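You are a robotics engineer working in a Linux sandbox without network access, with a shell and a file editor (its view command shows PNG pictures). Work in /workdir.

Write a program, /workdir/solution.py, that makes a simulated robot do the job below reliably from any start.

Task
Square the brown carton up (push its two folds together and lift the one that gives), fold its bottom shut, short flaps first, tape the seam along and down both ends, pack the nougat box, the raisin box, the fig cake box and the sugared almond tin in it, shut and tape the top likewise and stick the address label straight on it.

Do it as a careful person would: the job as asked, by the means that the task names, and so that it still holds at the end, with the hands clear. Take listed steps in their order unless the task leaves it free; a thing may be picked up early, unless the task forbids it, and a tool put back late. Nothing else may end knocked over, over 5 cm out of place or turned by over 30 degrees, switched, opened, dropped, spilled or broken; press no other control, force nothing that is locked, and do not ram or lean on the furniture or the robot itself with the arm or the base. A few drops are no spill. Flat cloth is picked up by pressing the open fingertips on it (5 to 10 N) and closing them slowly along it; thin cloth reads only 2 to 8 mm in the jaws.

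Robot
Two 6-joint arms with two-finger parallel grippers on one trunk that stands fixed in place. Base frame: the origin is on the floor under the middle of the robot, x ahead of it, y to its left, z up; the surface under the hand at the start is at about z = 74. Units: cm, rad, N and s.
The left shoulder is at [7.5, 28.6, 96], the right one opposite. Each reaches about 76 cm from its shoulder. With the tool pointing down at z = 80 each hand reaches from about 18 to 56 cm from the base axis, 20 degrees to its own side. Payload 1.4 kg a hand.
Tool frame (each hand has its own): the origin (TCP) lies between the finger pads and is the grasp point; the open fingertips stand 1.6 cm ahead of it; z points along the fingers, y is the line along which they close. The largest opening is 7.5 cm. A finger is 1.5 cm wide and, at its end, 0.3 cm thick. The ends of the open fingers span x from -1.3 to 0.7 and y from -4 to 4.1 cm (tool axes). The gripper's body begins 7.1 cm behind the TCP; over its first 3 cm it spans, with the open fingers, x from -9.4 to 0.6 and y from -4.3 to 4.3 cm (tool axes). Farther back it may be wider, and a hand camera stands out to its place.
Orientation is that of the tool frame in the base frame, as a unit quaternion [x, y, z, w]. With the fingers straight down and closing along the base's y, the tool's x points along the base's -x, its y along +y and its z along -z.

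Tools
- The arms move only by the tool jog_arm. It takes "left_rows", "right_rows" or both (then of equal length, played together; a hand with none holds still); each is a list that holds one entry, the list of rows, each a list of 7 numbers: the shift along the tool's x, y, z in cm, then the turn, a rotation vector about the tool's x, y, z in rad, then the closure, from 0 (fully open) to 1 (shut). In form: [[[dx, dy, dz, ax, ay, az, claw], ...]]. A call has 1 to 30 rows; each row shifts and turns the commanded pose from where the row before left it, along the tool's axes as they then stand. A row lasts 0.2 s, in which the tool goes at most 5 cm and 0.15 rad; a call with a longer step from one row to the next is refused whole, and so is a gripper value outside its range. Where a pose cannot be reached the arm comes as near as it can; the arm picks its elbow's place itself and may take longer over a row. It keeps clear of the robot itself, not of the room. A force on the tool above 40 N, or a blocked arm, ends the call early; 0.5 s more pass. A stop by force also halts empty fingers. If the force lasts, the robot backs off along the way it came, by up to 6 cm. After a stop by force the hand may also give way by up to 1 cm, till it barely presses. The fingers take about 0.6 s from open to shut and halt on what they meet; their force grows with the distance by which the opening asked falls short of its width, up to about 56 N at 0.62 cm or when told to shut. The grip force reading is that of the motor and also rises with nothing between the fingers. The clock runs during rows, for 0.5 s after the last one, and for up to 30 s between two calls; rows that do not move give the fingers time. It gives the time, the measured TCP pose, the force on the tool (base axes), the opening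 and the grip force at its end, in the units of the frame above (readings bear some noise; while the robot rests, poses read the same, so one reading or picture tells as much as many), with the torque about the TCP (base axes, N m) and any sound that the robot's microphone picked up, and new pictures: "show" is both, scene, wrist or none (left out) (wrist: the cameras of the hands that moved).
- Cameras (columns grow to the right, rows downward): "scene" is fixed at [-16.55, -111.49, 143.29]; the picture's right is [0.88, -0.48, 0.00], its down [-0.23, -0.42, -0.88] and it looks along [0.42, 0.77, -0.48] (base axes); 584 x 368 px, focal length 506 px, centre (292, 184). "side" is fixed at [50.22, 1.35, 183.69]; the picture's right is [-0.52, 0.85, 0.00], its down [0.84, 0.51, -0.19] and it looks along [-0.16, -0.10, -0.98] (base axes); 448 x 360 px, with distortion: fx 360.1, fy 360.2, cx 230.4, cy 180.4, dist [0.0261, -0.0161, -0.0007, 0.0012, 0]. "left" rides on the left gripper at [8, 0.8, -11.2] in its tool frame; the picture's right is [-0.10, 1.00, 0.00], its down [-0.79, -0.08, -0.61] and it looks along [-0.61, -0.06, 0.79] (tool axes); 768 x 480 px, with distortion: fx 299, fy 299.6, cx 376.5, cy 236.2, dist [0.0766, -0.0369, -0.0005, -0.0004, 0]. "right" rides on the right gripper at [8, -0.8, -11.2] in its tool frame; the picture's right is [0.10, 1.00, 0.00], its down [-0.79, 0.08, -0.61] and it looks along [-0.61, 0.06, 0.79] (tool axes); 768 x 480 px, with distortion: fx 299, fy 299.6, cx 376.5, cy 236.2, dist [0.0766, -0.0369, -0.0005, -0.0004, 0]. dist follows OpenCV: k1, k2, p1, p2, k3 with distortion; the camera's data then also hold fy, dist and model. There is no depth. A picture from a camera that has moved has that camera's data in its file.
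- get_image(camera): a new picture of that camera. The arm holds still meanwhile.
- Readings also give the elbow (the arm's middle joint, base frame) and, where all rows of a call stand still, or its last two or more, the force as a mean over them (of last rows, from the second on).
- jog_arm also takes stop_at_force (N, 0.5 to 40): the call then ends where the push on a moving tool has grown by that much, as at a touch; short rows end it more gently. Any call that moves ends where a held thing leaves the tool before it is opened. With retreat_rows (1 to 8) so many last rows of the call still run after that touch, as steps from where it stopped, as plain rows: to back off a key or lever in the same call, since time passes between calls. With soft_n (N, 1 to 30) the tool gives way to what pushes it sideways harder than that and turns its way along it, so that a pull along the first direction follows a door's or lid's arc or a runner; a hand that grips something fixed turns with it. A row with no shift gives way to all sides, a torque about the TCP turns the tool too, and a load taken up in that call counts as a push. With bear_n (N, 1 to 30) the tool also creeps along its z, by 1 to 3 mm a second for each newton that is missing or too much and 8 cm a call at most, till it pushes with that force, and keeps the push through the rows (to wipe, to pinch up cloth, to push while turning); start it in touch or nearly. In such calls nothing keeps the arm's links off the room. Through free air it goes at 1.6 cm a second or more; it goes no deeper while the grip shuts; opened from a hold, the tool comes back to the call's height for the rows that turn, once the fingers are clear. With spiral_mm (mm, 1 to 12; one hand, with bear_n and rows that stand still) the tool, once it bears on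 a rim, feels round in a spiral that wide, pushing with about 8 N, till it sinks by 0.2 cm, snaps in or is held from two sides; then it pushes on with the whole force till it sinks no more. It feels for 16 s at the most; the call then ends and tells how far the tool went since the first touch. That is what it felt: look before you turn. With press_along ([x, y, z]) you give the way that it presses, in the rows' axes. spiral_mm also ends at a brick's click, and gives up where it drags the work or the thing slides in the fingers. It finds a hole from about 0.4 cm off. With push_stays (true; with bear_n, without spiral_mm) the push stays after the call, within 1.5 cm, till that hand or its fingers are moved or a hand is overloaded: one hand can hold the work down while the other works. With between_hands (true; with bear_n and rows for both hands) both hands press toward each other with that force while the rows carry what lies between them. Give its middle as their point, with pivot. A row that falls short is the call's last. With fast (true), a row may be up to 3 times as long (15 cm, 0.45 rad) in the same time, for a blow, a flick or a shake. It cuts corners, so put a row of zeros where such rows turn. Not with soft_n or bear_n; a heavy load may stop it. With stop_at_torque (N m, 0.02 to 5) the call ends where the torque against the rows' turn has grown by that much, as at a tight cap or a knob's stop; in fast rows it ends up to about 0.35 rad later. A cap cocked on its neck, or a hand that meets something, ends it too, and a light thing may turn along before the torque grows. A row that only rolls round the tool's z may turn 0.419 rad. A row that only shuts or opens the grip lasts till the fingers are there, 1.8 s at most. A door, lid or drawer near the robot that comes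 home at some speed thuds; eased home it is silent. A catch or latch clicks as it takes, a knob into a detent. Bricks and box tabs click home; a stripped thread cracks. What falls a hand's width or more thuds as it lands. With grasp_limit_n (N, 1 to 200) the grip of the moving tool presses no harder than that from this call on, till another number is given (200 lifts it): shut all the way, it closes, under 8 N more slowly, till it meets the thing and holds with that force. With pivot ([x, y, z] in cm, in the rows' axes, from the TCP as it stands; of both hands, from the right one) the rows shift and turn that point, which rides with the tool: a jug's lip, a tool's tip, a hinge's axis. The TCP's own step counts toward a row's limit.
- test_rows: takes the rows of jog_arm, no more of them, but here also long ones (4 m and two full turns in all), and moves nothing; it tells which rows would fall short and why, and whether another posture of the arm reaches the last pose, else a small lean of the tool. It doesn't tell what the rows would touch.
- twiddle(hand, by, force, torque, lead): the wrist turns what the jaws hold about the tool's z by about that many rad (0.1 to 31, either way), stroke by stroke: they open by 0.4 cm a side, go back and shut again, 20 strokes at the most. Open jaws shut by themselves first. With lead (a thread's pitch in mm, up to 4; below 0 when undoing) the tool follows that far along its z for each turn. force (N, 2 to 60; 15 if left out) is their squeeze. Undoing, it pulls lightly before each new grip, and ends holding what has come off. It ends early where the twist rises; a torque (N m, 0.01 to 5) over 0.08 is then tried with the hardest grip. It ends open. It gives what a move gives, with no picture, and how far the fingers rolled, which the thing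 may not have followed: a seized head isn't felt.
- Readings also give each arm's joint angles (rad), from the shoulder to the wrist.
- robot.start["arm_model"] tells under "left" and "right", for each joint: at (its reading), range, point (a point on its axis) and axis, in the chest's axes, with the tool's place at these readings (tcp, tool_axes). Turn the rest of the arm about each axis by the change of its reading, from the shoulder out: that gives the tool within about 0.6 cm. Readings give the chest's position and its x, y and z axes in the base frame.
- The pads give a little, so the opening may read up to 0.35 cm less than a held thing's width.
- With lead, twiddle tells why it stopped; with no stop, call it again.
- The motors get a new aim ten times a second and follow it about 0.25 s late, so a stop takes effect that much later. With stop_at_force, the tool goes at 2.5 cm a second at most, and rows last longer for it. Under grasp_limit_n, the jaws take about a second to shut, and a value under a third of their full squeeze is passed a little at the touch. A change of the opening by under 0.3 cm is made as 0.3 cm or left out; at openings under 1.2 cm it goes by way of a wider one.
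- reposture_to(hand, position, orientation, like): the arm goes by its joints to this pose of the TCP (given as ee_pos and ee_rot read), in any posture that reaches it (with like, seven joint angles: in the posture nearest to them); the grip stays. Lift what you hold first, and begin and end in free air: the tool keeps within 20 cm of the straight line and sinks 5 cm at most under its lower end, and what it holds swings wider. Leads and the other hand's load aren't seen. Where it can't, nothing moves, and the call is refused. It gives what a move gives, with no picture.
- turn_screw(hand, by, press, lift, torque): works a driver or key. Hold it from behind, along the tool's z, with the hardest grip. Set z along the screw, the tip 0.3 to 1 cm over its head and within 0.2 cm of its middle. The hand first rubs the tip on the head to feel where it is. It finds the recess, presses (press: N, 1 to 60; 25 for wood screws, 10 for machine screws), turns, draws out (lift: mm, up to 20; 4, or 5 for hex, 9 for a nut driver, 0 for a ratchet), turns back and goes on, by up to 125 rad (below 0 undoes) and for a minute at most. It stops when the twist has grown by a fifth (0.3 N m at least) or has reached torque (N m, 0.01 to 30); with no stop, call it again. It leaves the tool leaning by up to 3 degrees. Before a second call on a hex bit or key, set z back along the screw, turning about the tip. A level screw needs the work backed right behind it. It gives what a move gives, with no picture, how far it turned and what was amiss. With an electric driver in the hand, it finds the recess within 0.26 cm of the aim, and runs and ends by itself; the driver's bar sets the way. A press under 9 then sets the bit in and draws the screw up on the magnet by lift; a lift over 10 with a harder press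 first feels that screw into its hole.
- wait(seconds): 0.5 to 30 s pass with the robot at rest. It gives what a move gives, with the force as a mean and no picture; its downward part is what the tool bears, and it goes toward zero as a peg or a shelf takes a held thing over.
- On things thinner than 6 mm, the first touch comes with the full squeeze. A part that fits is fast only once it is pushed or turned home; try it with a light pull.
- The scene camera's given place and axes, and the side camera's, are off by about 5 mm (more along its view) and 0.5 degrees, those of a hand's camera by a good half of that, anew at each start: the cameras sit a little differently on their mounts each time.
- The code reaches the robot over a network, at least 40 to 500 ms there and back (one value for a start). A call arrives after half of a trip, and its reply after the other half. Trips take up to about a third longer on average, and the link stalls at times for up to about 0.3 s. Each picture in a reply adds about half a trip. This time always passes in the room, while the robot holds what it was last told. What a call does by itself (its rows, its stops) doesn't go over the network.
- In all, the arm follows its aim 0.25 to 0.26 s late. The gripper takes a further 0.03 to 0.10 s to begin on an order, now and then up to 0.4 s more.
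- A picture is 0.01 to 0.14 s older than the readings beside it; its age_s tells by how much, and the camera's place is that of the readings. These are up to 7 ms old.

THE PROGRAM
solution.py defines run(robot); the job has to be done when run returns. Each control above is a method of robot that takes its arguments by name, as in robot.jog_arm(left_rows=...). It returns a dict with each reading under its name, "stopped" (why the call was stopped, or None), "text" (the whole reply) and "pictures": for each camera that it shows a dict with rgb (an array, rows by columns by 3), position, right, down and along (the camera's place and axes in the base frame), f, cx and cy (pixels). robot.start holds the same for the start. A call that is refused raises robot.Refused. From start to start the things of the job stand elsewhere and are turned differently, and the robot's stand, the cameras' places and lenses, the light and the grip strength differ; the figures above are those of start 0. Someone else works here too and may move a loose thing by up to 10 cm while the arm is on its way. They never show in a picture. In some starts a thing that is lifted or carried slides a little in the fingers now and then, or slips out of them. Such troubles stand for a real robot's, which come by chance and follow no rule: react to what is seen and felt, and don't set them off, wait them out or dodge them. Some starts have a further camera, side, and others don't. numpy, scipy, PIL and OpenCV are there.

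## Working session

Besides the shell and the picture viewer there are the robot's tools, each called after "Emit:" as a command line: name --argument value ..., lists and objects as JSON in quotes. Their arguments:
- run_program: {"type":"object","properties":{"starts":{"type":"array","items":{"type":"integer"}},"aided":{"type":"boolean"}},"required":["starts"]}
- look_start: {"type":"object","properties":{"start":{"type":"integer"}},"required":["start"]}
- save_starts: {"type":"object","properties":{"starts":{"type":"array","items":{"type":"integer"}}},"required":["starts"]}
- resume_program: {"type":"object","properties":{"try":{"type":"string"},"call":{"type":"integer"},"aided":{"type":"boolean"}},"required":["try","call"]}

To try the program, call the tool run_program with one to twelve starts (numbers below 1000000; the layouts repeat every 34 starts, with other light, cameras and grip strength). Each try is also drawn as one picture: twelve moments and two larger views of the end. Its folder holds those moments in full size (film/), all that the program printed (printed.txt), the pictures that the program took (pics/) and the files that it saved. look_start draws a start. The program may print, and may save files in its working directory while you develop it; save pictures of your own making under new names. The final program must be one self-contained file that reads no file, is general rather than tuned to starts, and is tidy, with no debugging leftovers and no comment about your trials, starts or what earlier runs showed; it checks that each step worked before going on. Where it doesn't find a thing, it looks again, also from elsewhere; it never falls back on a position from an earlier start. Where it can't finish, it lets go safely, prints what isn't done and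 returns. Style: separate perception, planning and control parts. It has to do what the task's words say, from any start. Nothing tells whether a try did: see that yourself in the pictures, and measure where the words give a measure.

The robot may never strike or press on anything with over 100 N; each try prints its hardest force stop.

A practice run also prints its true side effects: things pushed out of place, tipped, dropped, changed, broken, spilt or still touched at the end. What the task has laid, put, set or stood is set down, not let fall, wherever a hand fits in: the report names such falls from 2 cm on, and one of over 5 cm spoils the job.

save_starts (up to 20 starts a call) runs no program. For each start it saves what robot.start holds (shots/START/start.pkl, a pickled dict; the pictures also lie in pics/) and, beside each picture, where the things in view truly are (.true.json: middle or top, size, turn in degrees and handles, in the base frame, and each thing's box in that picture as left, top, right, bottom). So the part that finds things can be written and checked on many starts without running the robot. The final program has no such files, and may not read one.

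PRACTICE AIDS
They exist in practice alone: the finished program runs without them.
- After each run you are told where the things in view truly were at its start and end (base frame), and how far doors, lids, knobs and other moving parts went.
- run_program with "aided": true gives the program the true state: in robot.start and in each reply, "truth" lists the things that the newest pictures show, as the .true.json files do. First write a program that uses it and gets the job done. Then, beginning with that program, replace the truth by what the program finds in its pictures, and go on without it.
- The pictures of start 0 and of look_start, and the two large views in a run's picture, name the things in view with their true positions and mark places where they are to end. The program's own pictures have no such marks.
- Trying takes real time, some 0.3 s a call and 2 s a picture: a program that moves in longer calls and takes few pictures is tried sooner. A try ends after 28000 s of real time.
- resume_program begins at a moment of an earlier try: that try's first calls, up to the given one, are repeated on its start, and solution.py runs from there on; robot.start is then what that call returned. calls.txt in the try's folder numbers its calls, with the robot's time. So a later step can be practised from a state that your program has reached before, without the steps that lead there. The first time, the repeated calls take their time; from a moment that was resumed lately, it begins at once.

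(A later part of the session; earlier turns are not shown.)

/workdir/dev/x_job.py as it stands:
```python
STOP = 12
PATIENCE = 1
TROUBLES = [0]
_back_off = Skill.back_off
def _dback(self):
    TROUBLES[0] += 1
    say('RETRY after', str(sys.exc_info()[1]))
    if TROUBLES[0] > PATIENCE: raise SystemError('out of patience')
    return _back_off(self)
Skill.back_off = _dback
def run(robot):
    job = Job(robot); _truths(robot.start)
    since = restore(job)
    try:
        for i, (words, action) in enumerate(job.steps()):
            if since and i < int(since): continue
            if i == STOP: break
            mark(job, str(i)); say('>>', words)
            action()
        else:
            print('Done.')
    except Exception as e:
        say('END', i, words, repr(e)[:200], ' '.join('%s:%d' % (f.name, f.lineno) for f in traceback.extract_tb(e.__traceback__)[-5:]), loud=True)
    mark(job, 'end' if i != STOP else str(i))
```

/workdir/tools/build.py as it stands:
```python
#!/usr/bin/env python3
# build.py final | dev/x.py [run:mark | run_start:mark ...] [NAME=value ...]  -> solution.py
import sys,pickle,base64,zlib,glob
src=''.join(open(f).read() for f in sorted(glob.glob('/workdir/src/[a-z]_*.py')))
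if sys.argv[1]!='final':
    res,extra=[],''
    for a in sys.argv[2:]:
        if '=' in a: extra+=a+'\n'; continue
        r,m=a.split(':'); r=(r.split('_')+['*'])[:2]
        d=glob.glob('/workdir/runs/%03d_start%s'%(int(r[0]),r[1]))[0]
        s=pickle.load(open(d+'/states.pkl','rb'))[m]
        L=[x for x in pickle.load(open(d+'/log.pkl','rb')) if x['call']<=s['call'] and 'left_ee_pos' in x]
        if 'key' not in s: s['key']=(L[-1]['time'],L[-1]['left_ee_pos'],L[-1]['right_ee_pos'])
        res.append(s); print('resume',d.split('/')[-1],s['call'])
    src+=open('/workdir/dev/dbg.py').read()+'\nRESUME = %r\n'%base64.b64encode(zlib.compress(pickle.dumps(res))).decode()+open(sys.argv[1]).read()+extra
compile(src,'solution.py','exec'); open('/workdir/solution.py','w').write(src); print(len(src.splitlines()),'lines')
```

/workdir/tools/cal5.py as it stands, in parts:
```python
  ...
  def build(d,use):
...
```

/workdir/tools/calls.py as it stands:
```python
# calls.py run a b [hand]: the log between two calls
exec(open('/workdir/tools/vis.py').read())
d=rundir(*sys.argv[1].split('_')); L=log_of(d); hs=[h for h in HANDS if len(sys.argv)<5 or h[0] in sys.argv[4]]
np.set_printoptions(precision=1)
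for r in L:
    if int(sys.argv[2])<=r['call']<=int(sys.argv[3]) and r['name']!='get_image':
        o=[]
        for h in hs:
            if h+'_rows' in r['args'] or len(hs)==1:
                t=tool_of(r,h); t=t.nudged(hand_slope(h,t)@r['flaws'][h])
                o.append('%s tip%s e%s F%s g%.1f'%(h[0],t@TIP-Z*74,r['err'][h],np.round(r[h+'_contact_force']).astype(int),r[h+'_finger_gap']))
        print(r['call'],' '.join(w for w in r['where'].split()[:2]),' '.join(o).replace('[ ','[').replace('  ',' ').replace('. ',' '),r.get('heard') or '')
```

Emit:
resume_program --try "runs/098_start42" --call 42 --aided true

```text
start 42: the program ran to its end; ended at 316 s after 116 calls; force stops 0; side effects: none; picture: runs/102_start42/film.png
truly, at the start (base frame, cm): brown carton middle [44.7, -4.5, 74.2], turned -90.0 degrees; nougat box middle [39.6, 37.1, 75.2], turned -98.0 degrees; brown carton inside top [40.5, -4.5, 81.8], turned -90.0 degrees; raisin box middle [32.9, 23.4, 75.8], turned 22.0 degrees; fig cake box middle [29.1, 12.1, 75.5], turned 95.0 degrees; sugared almond tin middle [50.3, 34.2, 76.9], turned -42.0 degrees; address label middle [55.2, 23.0, 81.5], turned -90.0 degrees; brown carton front bottom flap middle [36.1, -4.5, 74.2], turned to 0.0 degrees (shut 90.0, open 0.0); brown carton left bottom flap middle [36.5, -1.0, 74.8], turned to 0.0 degrees (shut 90.0, open 0.0); brown carton back bottom flap middle [36.1, -19.5, 75.1], turned to 0.0 degrees (shut 90.0, open 0.0); brown carton left wall middle [44.7, -1.0, 74.8], turned to 2.0 degrees (shut 90.0, open 0.0); brown carton right bottom flap middle [36.5, -23.0, 74.4], turned to -0.0 degrees (shut 90.0, open 0.0); brown carton back wall middle [44.7, -19.5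, 75.1], turned to 178.0 degrees (shut 90.0, open 0.0); brown carton right wall middle [44.7, -23.0, 74.4], turned to 2.0 degrees (shut 90.0, open 0.0); label feeder middle [57.8, 23.0, 77.7], turned -90.0 degrees; brown carton left top flap middle [52.9, -1.0, 74.8], turned to 0.0 degrees (shut 90.0, open 0.0)
truly, at the end (base frame, cm): brown carton middle [34.6, 0.2, 86.4], turned -117.0 degrees; nougat box middle [39.6, 37.1, 75.2], turned -98.0 degrees; brown carton inside top [41.4, -3.4, 90.6], turned -117.0 degrees; raisin box middle [32.9, 23.4, 75.8], turned 22.0 degrees; fig cake box middle [28.9, 38.2, 75.5], turned -90.0 degrees; sugared almond tin middle [50.3, 34.2, 76.9], turned -42.0 degrees; address label middle [55.2, 23.0, 81.5], turned -90.0 degrees; brown carton left bottom flap middle [46.6, 6.7, 94.6], turned to 0.6 degrees (shut 90.0, open 0.0); brown carton right bottom flap middle [36.3, -13.2, 94.6], turned to -0.3 degrees (shut 90.0, open 0.0); brown carton front bottom flap middle [34.6, 0.2, 95.0], turned to -0.0 degrees (shut 90.0, open 0.0); brown carton left wall middle [46.6, 6.7, 86.4], turned to 91.2 degrees (shut 90.0, open 0.0); brown carton right wall middle [36.3, -13.2, 86.4], turned to 91.2 degrees (shut 90.0, open 0.0); brown carton back bottom flap middle [48.4, -6.6, 95.0], turned to -0.2 degrees (shut 90.0, open 0.0); brown carton back wall middle [48.4, -6.6, 86.4], turned to 88.8 degrees (shut 90.0, open 0.0); brown carton left top flap middle [46.6, 6.7, 78.2], turned to 0.0 degrees (shut 90.0, open 0.0); brown carton right top flap middle [36.3, -13.1, 78.2], turned to -0.0 degrees (shut 90.0, open 0.0)
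truly, parts that move: brown carton front bottom flap turns from 90 (shut) to 0 (open) degrees: 0 at the start, -0.3 to 0 on the way, -0 at the end; brown carton left bottom flap turns from 90 (shut) to 0 (open) degrees: 0 at the start, -0.6 to 1.8 on the way, 0.6 at the end; brown carton back bottom flap turns from 90 (shut) to 0 (open) degrees: 0 at the start, -0.2 to 0 on the way, -0.2 at the end; brown carton left wall turns from 90 (shut) to 0 (open) degrees: 2 at the start, 2 to 135 on the way, 91.2 at the end; brown carton right bottom flap turns from 90 (shut) to 0 (open) degrees: -0 at the start, -1.6 to 1.9 on the way, -0.3 at the end; brown carton back wall turns from 90 (shut) to 0 (open) degrees: 178 at the start, 45 to 178 on the way, 88.8 at the end; brown carton right wall turns from 90 (shut) to 0 (open) degrees: 2 at the start, 2 to 91.3 on the way, 91.2 at the end; brown carton left top flap turns from 90 (shut) to 0 (open) degrees: 0 at the start, 0 to 0 on the way, 0 at the end
```

```bash
cd /workdir && cut -c1-230 $(ls -d runs/1*| tail -1)/trace.txt
```

```text
#42 == mark 2 sim 0 real 1
#42 >> square the carton up
#47 see carton lss [44.6 -12.2 -0.2] -> [44.6 -12.2 -0.2] 106 0.82 TRUE [44.7 -12 74.7] z-axis -0/0 sh 88 T[0 0 nan 0] B[0 0 -0 0] 0s
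#60 see carton lss [48.6 -10.3 -0.2] -> [48.9 -11 -10.7] 102 0.81 TRUE [49.1 -10.8 74.7] z-axis -11/0 sh 88 T[0 0 nan 0] B[0 0 -0 0] 0s
#66 see carton lrss [48.9 -11 -10.7] -> [48.8 -10.9 -10.8] 143 0.82 TRUE [49 -10.8 74.6] z-axis -11/-0 sh 88 T[nan nan -0 nan] B[0 0 -0 0] 0s
#118 see carton lrss [48.8 -10.9 -10.8 77 ] -> [49.3 -11.3 -13.5 78.9] 118 0.74 TRUE [49.6 -11 75.7] z-axis -14/0 sh 80 T[nan 0 -0 nan] B[0 -0 1 -0] 0s
#130 see carton lrss [49.3 -11.3 -13.5 78.9] -> [50.3 -10.9 -13.8 0.8] 108 0.75 TRUE [52.3 -3.7 81.8] z-axis -13/-0 sh 0 T[nan nan -0 0] B[0 -0 1 -0] 1s
#131 == mark 3 sim 249 real 181
#131 >> stand it bottom up
#139 see carton lrss [50.3 -10.9 -13.8 0.8] -> [50.3 -11 -13.7 0.6] 222 0.77 TRUE [52.3 -3.6 81.9] z-axis -13/-0 sh 0 T[0 nan nan nan] B[0 -0 1 -0] 0s
#158 see carton lrss [41.5 -3.4 63.9 0 0 0 0 0 ] -> [41.4 -3.2 62.9 1.1 0.9 -0.2 -1 2.3] 120 0.82 TRUE [41.5 -3.2 86.4] yaw 63 sh 1 up[1 -0 -0 -0] low[0 nan -0 nan] 0s
#158 == mark 4 sim 313 real 278
```

```bash
cd /workdir && python3 tools/build.py dev/x_job.py 102:4 STOP=12 PATIENCE=0
```

```text
resume 102_start42 158
2676 lines
```

Emit:
resume_program --try "runs/102_start42" --call 158 --aided true

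```text
start 42: the program ran to its end; ended at 634 s after 178 calls; force stops 0; side effects: pc carton back bottom is still touched; pc carton front bottom is still touched; pc gun is still touched; picture: runs/103_start42/film.png
truly, at the start (base frame, cm): brown carton middle [44.7, -4.5, 74.2], turned -90.0 degrees; nougat box middle [39.6, 37.1, 75.2], turned -98.0 degrees; brown carton inside top [40.5, -4.5, 81.8], turned -90.0 degrees; raisin box middle [32.9, 23.4, 75.8], turned 22.0 degrees; fig cake box middle [29.1, 12.1, 75.5], turned 95.0 degrees; sugared almond tin middle [50.3, 34.2, 76.9], turned -42.0 degrees; address label middle [55.2, 23.0, 81.5], turned -90.0 degrees; brown carton front bottom flap middle [36.1, -4.5, 74.2], turned to 0.0 degrees (shut 90.0, open 0.0); brown carton left bottom flap middle [36.5, -1.0, 74.8], turned to 0.0 degrees (shut 90.0, open 0.0); brown carton back bottom flap middle [36.1, -19.5, 75.1], turned to 0.0 degrees (shut 90.0, open 0.0); brown carton left wall middle [44.7, -1.0, 74.8], turned to 2.0 degrees (shut 90.0, open 0.0); brown carton right bottom flap middle [36.5, -23.0, 74.4], turned to -0.0 degrees (shut 90.0, open 0.0); brown carton back wall middle [44.7, -19.5, 75.1], turned to 178.0 degrees (shut 90.0, open 0.0); brown carton right wall middle [44.7, -23.0, 74.4], turned to 2.0 degrees (shut 90.0, open 0.0); label feeder middle [57.8, 23.0, 77.7], turned -90.0 degrees; brown carton left top flap middle [52.9, -1.0, 74.8], turned to 0.0 degrees (shut 90.0, open 0.0)
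truly, at the end (base frame, cm): brown carton middle [35.7, -5.7, 86.4], turned -179.0 degrees; nougat box middle [39.6, 37.1, 75.2], turned -98.0 degrees; brown carton inside top [35.9, -13.4, 90.6], turned -179.0 degrees; raisin box middle [32.9, 23.4, 75.8], turned 22.0 degrees; fig cake box middle [28.9, 38.2, 75.5], turned -90.0 degrees; sugared almond tin middle [50.3, 34.2, 76.9], turned -42.0 degrees; address label middle [55.2, 23.0, 81.5], turned -90.0 degrees; brown carton left bottom flap middle [43.0, -13.1, 90.9], turned to 89.2 degrees (shut 90.0, open 0.0); brown carton front bottom flap middle [35.8, -9.3, 92.4], turned to 71.5 degrees (shut 90.0, open 0.0); brown carton back bottom flap middle [35.4, -17.3, 91.9], turned to 79.5 degrees (shut 90.0, open 0.0); red tape gun middle [46.6, -12.0, 105.0], turned -13.0 degrees; brown carton left wall middle [46.8, -13.1, 86.4], turned to 87.9 degrees (shut 90.0, open 0.0); brown carton right bottom flap middle [28.2, -13.7, 90.9], turned to 89.4 degrees (shut 90.0, open 0.0); brown carton back wall middle [35.5, -21.1, 86.4], turned to 92.1 degrees (shut 90.0, open 0.0); brown carton right wall middle [24.4, -13.7, 86.4], turned to 87.9 degrees (shut 90.0, open 0.0); brown carton front top flap middle [35.7, -5.7, 77.8], turned to 0.1 degrees (shut 90.0, open 0.0)
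truly, parts that move: brown carton front bottom flap turns from 90 (shut) to 0 (open) degrees: 0 at the start, -4.8 to 86 on the way, 71.5 at the end; brown carton left bottom flap turns from 90 (shut) to 0 (open) degrees: 0 at the start, -0.6 to 130.3 on the way, 89.2 at the end; brown carton back bottom flap turns from 90 (shut) to 0 (open) degrees: 0 at the start, -6.3 to 90.3 on the way, 79.5 at the end; brown carton left wall turns from 90 (shut) to 0 (open) degrees: 2 at the start, 2 to 135 on the way, 87.9 at the end; brown carton right bottom flap turns from 90 (shut) to 0 (open) degrees: -0 at the start, -1.6 to 120.7 on the way, 89.4 at the end; brown carton back wall turns from 90 (shut) to 0 (open) degrees: 178 at the start, 45 to 178 on the way, 92.1 at the end; brown carton right wall turns from 90 (shut) to 0 (open) degrees: 2 at the start, 2 to 135 on the way, 87.9 at the end; brown carton left top flap turns from 90 (shut) to 0 (open) degrees: 0 at the start, 0 to 0 on the way, 0 at the end
#240 !! right row 1 (row 1: the arm can't take that pose from this posture; short by 0.0 cm and 0.052 rad) leave_long:2245 tuck:2262 insist:1996
#336 !! left row 3 (row 3: the arm would meet the other arm; short by 0.8 cm and 0.017 rad) lay_seam:2402 tape:2384 insist:1996
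#336 TROUBLE a hand fell short of its goal lay_seam:2402 tape:2384 insist:1996 TRUE [36.7 -13.3 86.6] yaw 3 sh -2 up[89 72 89 80] low[nan 0 -0 nan]
#336 END 10 tape the bottom SystemError('out of patience') run:2669 insist:2000 _dback:2658
```

```bash
cd /workdir && cut -c1-230 $(ls -d runs/1*| tail -1)/trace.txt
```

```text
#158 == mark 4 sim 0 real 261
#158 >> crease one short bottom flap
#163 see carton lss [41.4 -3.2 62.9 1.1 0.9 -0.2 -1 2.3] -> [41.3 -3.3 62.9 0.8 0.4 -0.3 -0.4 1.2] 95 0.86 TRUE [41.4 -3.2 86.4] yaw 63 sh 1 up[1 -0 -0 -0] low[nan 1 -0 nan] 0s
#174 == mark 5 sim 348 real 297
#174 >> crease the other short bottom flap
#178 see carton lss [41.3 -3.3 62.9 0.8 0.4 -0.3 28 1.2] -> [41.7 -2.7 62.9 0.2 0.8 -0.6 24.2 1.7] 80 0.79 TRUE [41.6 -2.5 86.4] yaw 64 sh -1 up[1 -0 25 -0] low[0 1 nan nan] 0s
#187 == mark 6 sim 374 real 326
#187 >> fold the short bottom flaps
#193 see carton lrss [41.7 -2.7 62.9 0.2 28 -0.6 24.2 1.7] -> [41.6 -2.5 64.7 -2.3 25.8 -0.2 24.5 1.4] 135 0.81 TRUE [41.7 -2.4 86.4] yaw 65 sh -3 up[26 -0 25 -0] low[0 nan -0 nan] 0s
#212 see carton lrss [41.6 -2.5 64.7 -2.3 74 -0.2 74 1.4] -> [41 -1.6 67.1 -1.4 76.6 -1.6 70 1.2] 134 0.78 TRUE [41.1 -1.5 86.4] yaw 68 sh -0 up[76 -1 70 -0] low[0 nan -0 nan] 0s
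#212 == mark 7 sim 411 real 376
#212 >> bend one long bottom flap in
#217 see carton rss [41 -1.6 67.1 -1.4 76.6 -1.6 70 1.2] -> [41 -1.6 67.4 -0.5 76.5 -2.4 69.4 0.8] 114 0.79 TRUE [41.1 -1.5 86.4] yaw 68 sh -0 up[76 -1 70 -0] low[nan 2 -0 0] 0s
#240 !! right row 1 (row 1: the arm can't take that pose from this posture; short by 0.0 cm and 0.052 rad) leave_long:2245 tuck:2262 insist:1996
#244 see carton rss [41.5 -3.4 63.9 -0.5 88 39 88 0.8] -> [40.9 -3.6 66.1 -2.5 85.8 36.1 83.3 0.1] 97 0.82 TRUE [41 -3.3 86.4] yaw 67 sh -3 up[88 36 82 -1] low[0 nan -0 nan] 0s
#244 == mark 8 sim 470 real 464
#244 >> bend the other long bottom flap in
#249 see carton rss [40.9 -3.6 66.1 -2.5 85.8 36.1 83.3 0.1] -> [40.8 -3.6 66.4 -2.7 85.3 37.7 82.7 -0.9] 114 0.76 TRUE [40.9 -3.3 86.4] yaw 67 sh -3 up[88 36 82 -1] low[nan 1 -0 0] 0s
#269 see carton rss [46.2 -11.1 0.4 -2.7 88 37.7 88 39 ] -> [46.6 -11.2 1.2 -2.9 89.2 31.4 86.4 37.2] 126 0.88 TRUE [46.9 -11 86.4] yaw 2 sh -2 up[87 28 88 37] low[nan 0 -0 1] 0s
#269 == mark 9 sim 515 real 524
#269 >> fold the long bottom flaps
#275 see carton lrss [46.6 -11.2 1.2 -2.9 89.2 31.4 86.4 37.2] -> [46.6 -11.2 1.3 -3 88.4 31.1 86.3 36.8] 111 0.81 TRUE [47 -11 86.4] yaw 2 sh -2 up[87 28 88 37] low[nan 0 nan 1] 0s
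#293 see carton lrss [46.6 -11.2 1.3 -3 88.4 52 86.3 52 ] -> [47.2 -12.4 1.4 -3 88.5 49.5 87.4 51.6] 113 0.85 TRUE [47.5 -12.2 86.4] yaw 1 sh -2 up[88 48 88 51] low[nan -0 -0 2] 0s
#293 == mark 10 sim 554 real 564
#293 >> tape the bottom
#298 see gun rss [49.1 -42.3 9.7] -> [49.2 -42.3 9.9] 86 0.77 TRUE [46.1 -43.6 76.9] y10.0 t0 0s
#314 see carton lrss [47.2 -12.4 1.4 -3 88.5 49.5 87.4 51.6] -> [47.3 -12.3 1.8 -3.1 87.2 46.4 87.2 50.2] 120 0.77 TRUE [47.5 -12.1 86.4] yaw 2 sh -2 up[88 45 88 51] low[nan nan -0 nan] gun [0.2 0 -0.1 0.5 -0.8 0.2] 55 0.63 0s
#336 !! left row 3 (row 3: the arm would meet the other arm; short by 0.8 cm and 0.017 rad) lay_seam:2402 tape:2384 insist:1996
#336 TROUBLE a hand fell short of its goal lay_seam:2402 tape:2384 insist:1996 TRUE [36.7 -13.3 86.6] yaw 3 sh -2 up[89 72 89 80] low[nan 0 -0 nan]
#336 RETRY after None
#336 END 10 tape the bottom SystemError('out of patience') run:2669 insist:2000 _dback:2658
#336 == mark end sim 634 real 667
```

```bash
cd /workdir
python3 tools/calls.py 103 315 336 lr | sed 's/insist:[0-9]*//; s/tape:[0-9]*//' | cut -c1-170; grep -n "^def tape" -A42 dev/steps.py | cut -c1-210
```

```text
315 approach:2049  l tip[40.3 -12.5 24.2] e[-0 -0  0.6] F[-1 2 -1] g6.0 r tip[53.3 -10.5 34.8] e[0.5 0.3 1.4] F[0 -1 -3] g2.2 
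316 approach:2049  l tip[40.4 -12.7 25 ] e[-0.1 0.2 -0.3] F[0 3 -1] g6.0 r tip[53.8 -10.2 35.6] e[-0 -0  0.6] F[-2 1 -4] g2.2 
317 approach:2049  l tip[40.2 -12.5 23.9] e[0 -0.1 0.8] F[0 -2 1] g6.0 r tip[53.9 -10.2 36.3] e[-0.1 -0 -0.1] F[-2 1 -5] g2.2 
318   l tip[40.3 -12.6 21.7] e[-0  0 -0.4] F[2 -2 2] g6.0 
319   l tip[40.1 -12.3 19 ] e[0.2 -0.2 0.7] F[0 2 4] g6.0 
320   l tip[39.9 -12.1 19.5] e[0.3 -0.5 0.2] F[-1 3 4] g6.0 
321   l tip[39.9 -12.1 17.8] e[0.4 -0.4 0.2] F[0 0 10] g6.0 
322   l tip[40.1 -12.4 17.8] e[0.2 -0.1 0.2] F[-1 2 9] g6.0 
323 roll:2366 lay_far_leg:2392 r tip[55.3 -10.1 34.9] e[0 -0 -0.1] F[-3 0 -6] g2.2 
324 roll:2367 lay_far_leg:2392 r tip[57.7 -10.1 28.7] e[0.4 0 0.4] F[-2 0 -5] g2.2 
325 roll:2367 lay_far_leg:2392 r tip[58.1 -10.2 29 ] e[-0.1 0.1 0 ] F[0 0 -4] g2.2 
326 roll:2367 lay_far_leg:2393 r tip[57.9 -10.1 29.2] e[-0.1 0  0 ] F[-1 0 -4] g2.2 
327 roll:2367 lay_far_leg:2394 r tip[56.3 -9.9 29.2] e[1.4 -0.4 0.2] F[-1 1 -5] g2.2 
328 roll:2366 lay_far_leg:2395 r tip[56 -10.1 30.8] e[1.3 -0.3 1.1] F[7 0 -2] g2.2 
329 roll:2367 lay_far_leg:2395 r tip[53.2 -10.1 32.9] e[1.4 -0.4 1.5] F[-1 0 -5] g2.2 
330 roll:2366 lay_far_leg:2396 r tip[52.8 -10.3 34.5] e[0.6 -0.2 0.5] F[2 0 -3] g2.2 
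331 roll:2367 lay_far_leg:2396 r tip[52.2 -10.4 35.1] e[-0.6 -0.1 0.1] F[3 0 -3] g2.2 
332 roll:2367 lay_far_leg:2396 r tip[51.8 -10.6 35.4] e[-0.3 0.1 -0.2] F[2 -1 -3] g2.2 
333 roll:2367 lay_seam:2401 r tip[51 -10.8 33.8] e[-1.3 1  0.7] F[5 0 -3] g2.2 
334 roll:2367 lay_seam:2401 r tip[46.7 -11  32.8] e[-0.6 2  2.1] F[6 -1 -2] g2.2 
335 roll:2367 lay_seam:2401 r tip[43.3 -9.9 33.7] e[-0.5 1.1 1.6] F[6 0 -5] g2.2 
336 lay_seam:2402  l tip[40.4 -12.7 19 ] e[0 0 0.] F[-2 2 3] g6.0 
264:def tape(rig, hinge, stage, shift=7):
265-    top, end, r = hinge + 0.2, 11.35, 1.25
266-    S = across(50.9, -10.4, -87)
267-    def go(*w, s='', tries=2):
268-        if len(w) > 1: rig.move(right=[roller(S, *a, G=G) for a in w[:-1]], speed=4)
269-        rig.track(right=roller(S, *w[-1], G=G), speed=4, tries=tries, within=0.4, show='scene'); gn(rig, S, G, s)
270-    G = grip(30)
271-    if stage < 8:
272-        travel(rig, 'right', roller(S, end + 2, top + 3, 46).pose, [Block(S.shifted(Z * top / 2), (16, 23, top))], load=gun_load(G)); rig.move(right=(), show='scene')
273-        G = fit_grip(rig)
274-        go((end + 3, top + 1, 42), (end + 3, top - 3.3, 35), s='behind'); mark(rig, 'behind', stage=8)
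275-    G = fit_grip(rig)
276-    if stage < 9:
277-        go((end + r + 0.7, top - 3.3, 30), s='close')
278-        go((end + r, top - 3.3, 28, -3, 0), s='wall', tries=1)
279-        go((end + r, top - 2, 29, -3, 0), (end + r, top, 32, -3, 0), s='up', tries=1)
280-        go((end + r * 0.8, top + r * 0.8, 34, -2, 0), (end - 0.3, top + r + 0.2, 33, 0, 0), s='edge')
281-        go((end - 0.3, top + r, 33, 0, -6), s='top', tries=1)
282-        go((5, top + r, 30, 0, -6), s='roll', tries=1)
283-        go((0.5, top + r, 26, 0, -6), s='roll', tries=1)
284-        rig.move(left=[weigh(S, hinge, 1), weigh(S, hinge, 3, 0, -9), weigh(S @ Pose((-12, 0, 0)), hinge, 4, 0, -10)], speed=8, show='scene'); kn(rig, 'left off', [])
285-        mark(rig, 'half', stage=9)
286-    if stage < 10:
287-        go((-6, top + r, 40, 0, -6), s='roll', tries=1)
288-        go((-end + 0.5, top + r, 50, 0, -6), s='roll', tries=1)
289-        go((-end - r * 0.7, top + r * 0.7, 52, 0, -2), (-end - r - 0.3, top - 0.6, 55, 0, 0), s='edge')
290-        S = S @ Pose((0, shift, 0))
291-        go((-end - r, top - 0.6, 68, 0, 0), s='pushed')
292-        if not DRY: S = across(58, -10, -87)
293-        travel(rig, 'left', side_hold(S, hinge, 3).pose, [Block(S.shifted(Z * top / 2), (16, 23, top))], 1); rig.settle('left')
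294-        rig.move(left=side_hold(S, hinge, 0.2, 12), speed=4, rest=1, show='scene'); kn(rig, 'side hold', ['left']); mark(rig, 'side', stage=10)
295-    if not DRY: S = across(58, -10, -87)
296-    G = fit_grip(rig)
297-    go((-end - r, top - 0.3, 66, 4, 0), s='wall', tries=1)
298-    for k in (1, 2, 3):
299-        go((-end - r + 0.6 * k, top - 2 * k, 66, 4, 0), s='down', tries=1)
300-    mark(rig, 'down', stage=11)
301-    for phi in (50, 43, 36):
302-        go((-end - r + 1.2, top - 6, phi, 3, 0), s='tilt', tries=1)
303-    go((-end - 5, top - 6, 35), (-end - 5, top + 2, 35), s='off', tries=1)
304-    rig.move(left=[side_hold(S, hinge, 1), side_hold(S, hinge, 3).pose.ahead(-12)], show='both'); mark(rig, 'taped', stage=12)
305:def tape2(rig, hinge, stage, s0):
306-    top, end, r = hinge + 0.2, 11.35, 1.25
307-    S = across(*B.p[:2], -90)
308-    def go(*w, s='', tries=2):
309-        rig.arms['right'].point = G.inv().p
310-        if len(w) > 1: rig.move(right=[roller(S, *a, G=G) for a in w[:-1]], speed=4)
311-        rig.track(right=roller(S, *w[-1], G=G), speed=4, tries=tries, within=0.4, show='scene'); gn(rig, S, G, s)
312-        rig.arms['right'].point = TIP
313-    G = grip(30)
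314-    if stage < s0:
315-        travel(rig, 'right', roller(S, end + 3, top + 3, 36).pose, [Block(S.shifted(Z * top / 2), (16, 23, top))], load=gun_load(G)); rig.move(right=(), show='scene')
316-        G = fit_grip(rig)
317-        go((end + 3, top + 1, 30), (end + 3, top - 5.7, 21), s='behind'); mark(rig, 'behind', stage=s0)
318-    G = fit_grip(rig)
319-    if stage < s0 + 1:
320-        go((end + r + 0.9, top - 5.7, 19), s='close')
321-        go((end + r, top - 5.7, 19, -3.5, 0), s='wall', tries=1); rig.look('right')
322-        go((end + r, top - 3, 22, -3.5, 0), (end + r, top, 30, -3, 0), s='up', tries=1)
323-        go((end + r * 0.8, top + r * 0.8, 34, -2, 0), (end - 0.3, top + r + 0.2, 33, 0, 0), s='edge')
324-        go((end - 1.5, top + r, 33, 0, -4), s='top', tries=1)
325-        go((5, top + r, 30, 0, -6), s='roll', tries=1)
326-        go((0.5, top + r, 26, 0, -6), s='roll', tries=1)
327-        rig.move(left=[weigh(S, hinge, 1), weigh(S, hinge, 3, 0, -9), weigh(S @ Pose((-12, 0, 0)), hinge, 4, 0, -10)], speed=8, show='scene'); kn(rig, 'left off', [])
328-        mark(rig, 'half', stage=s0 + 1)
329-    if stage < s0 + 2:
330-        go((-6, top + r, 40, 0, -6), s='roll', tries=1)
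331-        go((-end + 0.5, top + r, 44, 0, -6), s='roll', tries=1)
332-        go((-end - r * 0.7, top + r * 0.7, 45, 0, -2), (-end - r - 0.3, top, 46, 0, -1), (-end - r - 0.2, top - 1.7, 46, 0, -1), s='edge', tries=3)
333-        go((-end - r, top - 1.8, 46, 2, -1), (-end - r + 2.5, top - 2.4, 51, 3, -1), s='push', tries=1)
334-        S = S @ Pose((0, 7, 0))
335-        go((-end - r, top - 2.4, 55, 3, -1), s='pushed', tries=1)
336-        if not DRY: S = across(*B.p[:2], -85)
337-        travel(rig, 'left', side_hold(S, hinge, 3).pose, [Block(S.shifted(Z * top / 2), (16, 23, top))], 1); rig.settle('left')
338-        rig.move(left=side_hold(S, hinge, 0.2, 12), speed=4, rest=1, show='scene'); kn(rig, 'side hold', ['left']); mark(rig, 'side', stage=s0 + 2)
339-    G = fit_grip(rig)
340-    go((-end - r, top - 2.4, 55, 4, -1), s='wall', tries=1)
341-    for k in (2, 3):
342-        go((-end - r + 0.3 * k, top - 1.8 * k, 55, 4, -1), s='down', tries=1)
343-    for phi in (43, 36):
344-        go((-end - r + 0.8, top - 5.4, phi, 3, 0), s='tilt', tries=1)
345-    go((-end - 5, top - 5.4, 35), (-end - 5, top + 2, 35), s='off', tries=1)
346-    rig.move(left=[side_hold(S, hinge, 1), side_hold(S, hinge, 3).pose.ahead(-12)], show='both')
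347-def put_gun(rig, blocks):
```

View /workdir/runs/103_start42/film.png

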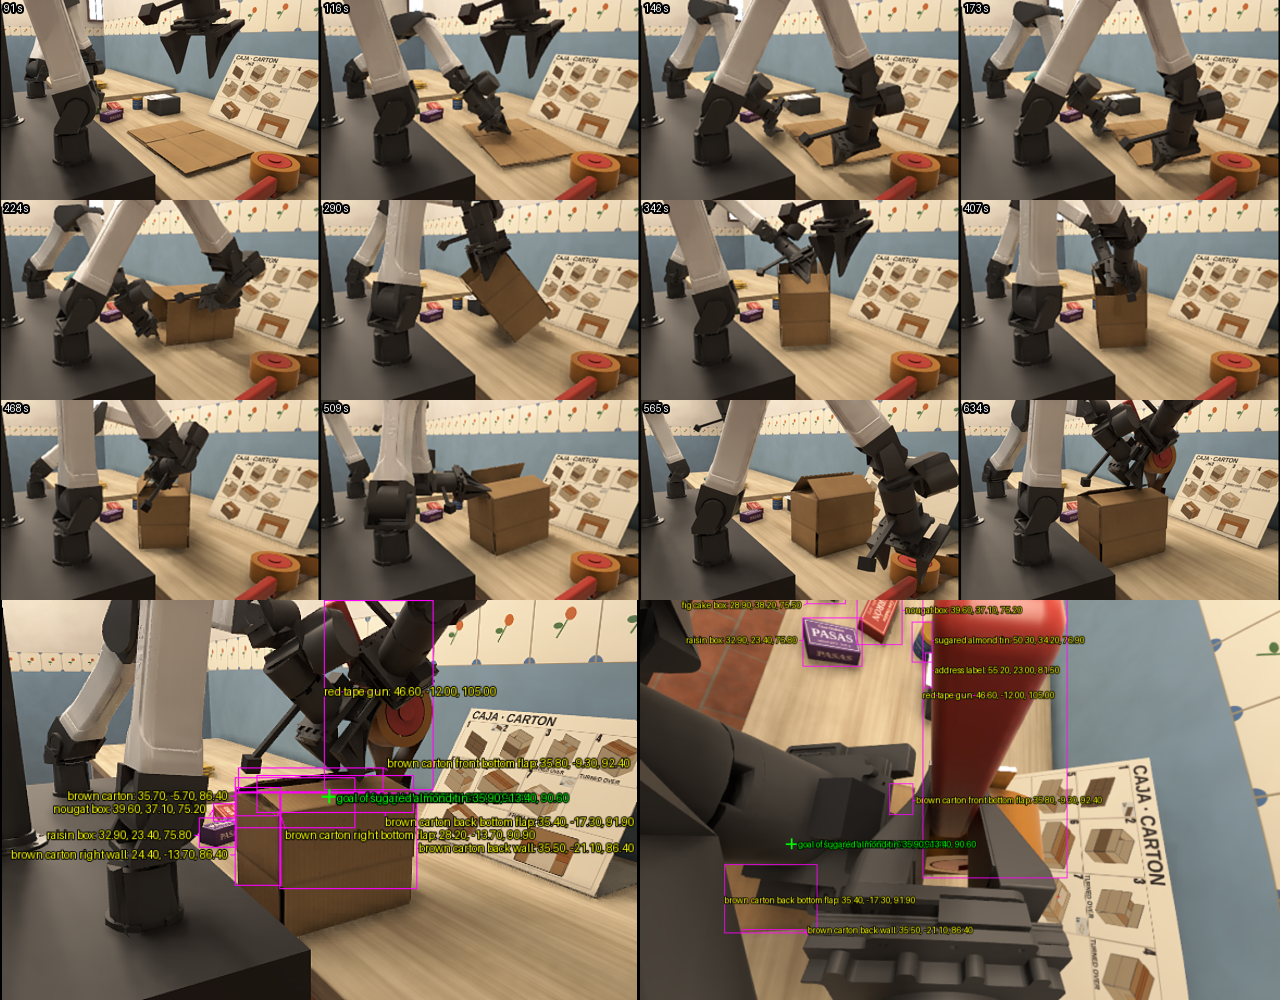

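```bash
cd /workdir && wc -c src/*.py
```

```text
  5159 src/a_geometry.py
  5226 src/b_arms.py
  3914 src/c_shapes.py
 15456 src/d_vision.py
 13988 src/e_world.py
  7104 src/f_room.py
 32657 src/g_plans.py
 13191 src/h_rig.py
  3480 src/i_eyes.py
 24831 src/j_skills.py
  3058 src/k_job.py
128064 total
```

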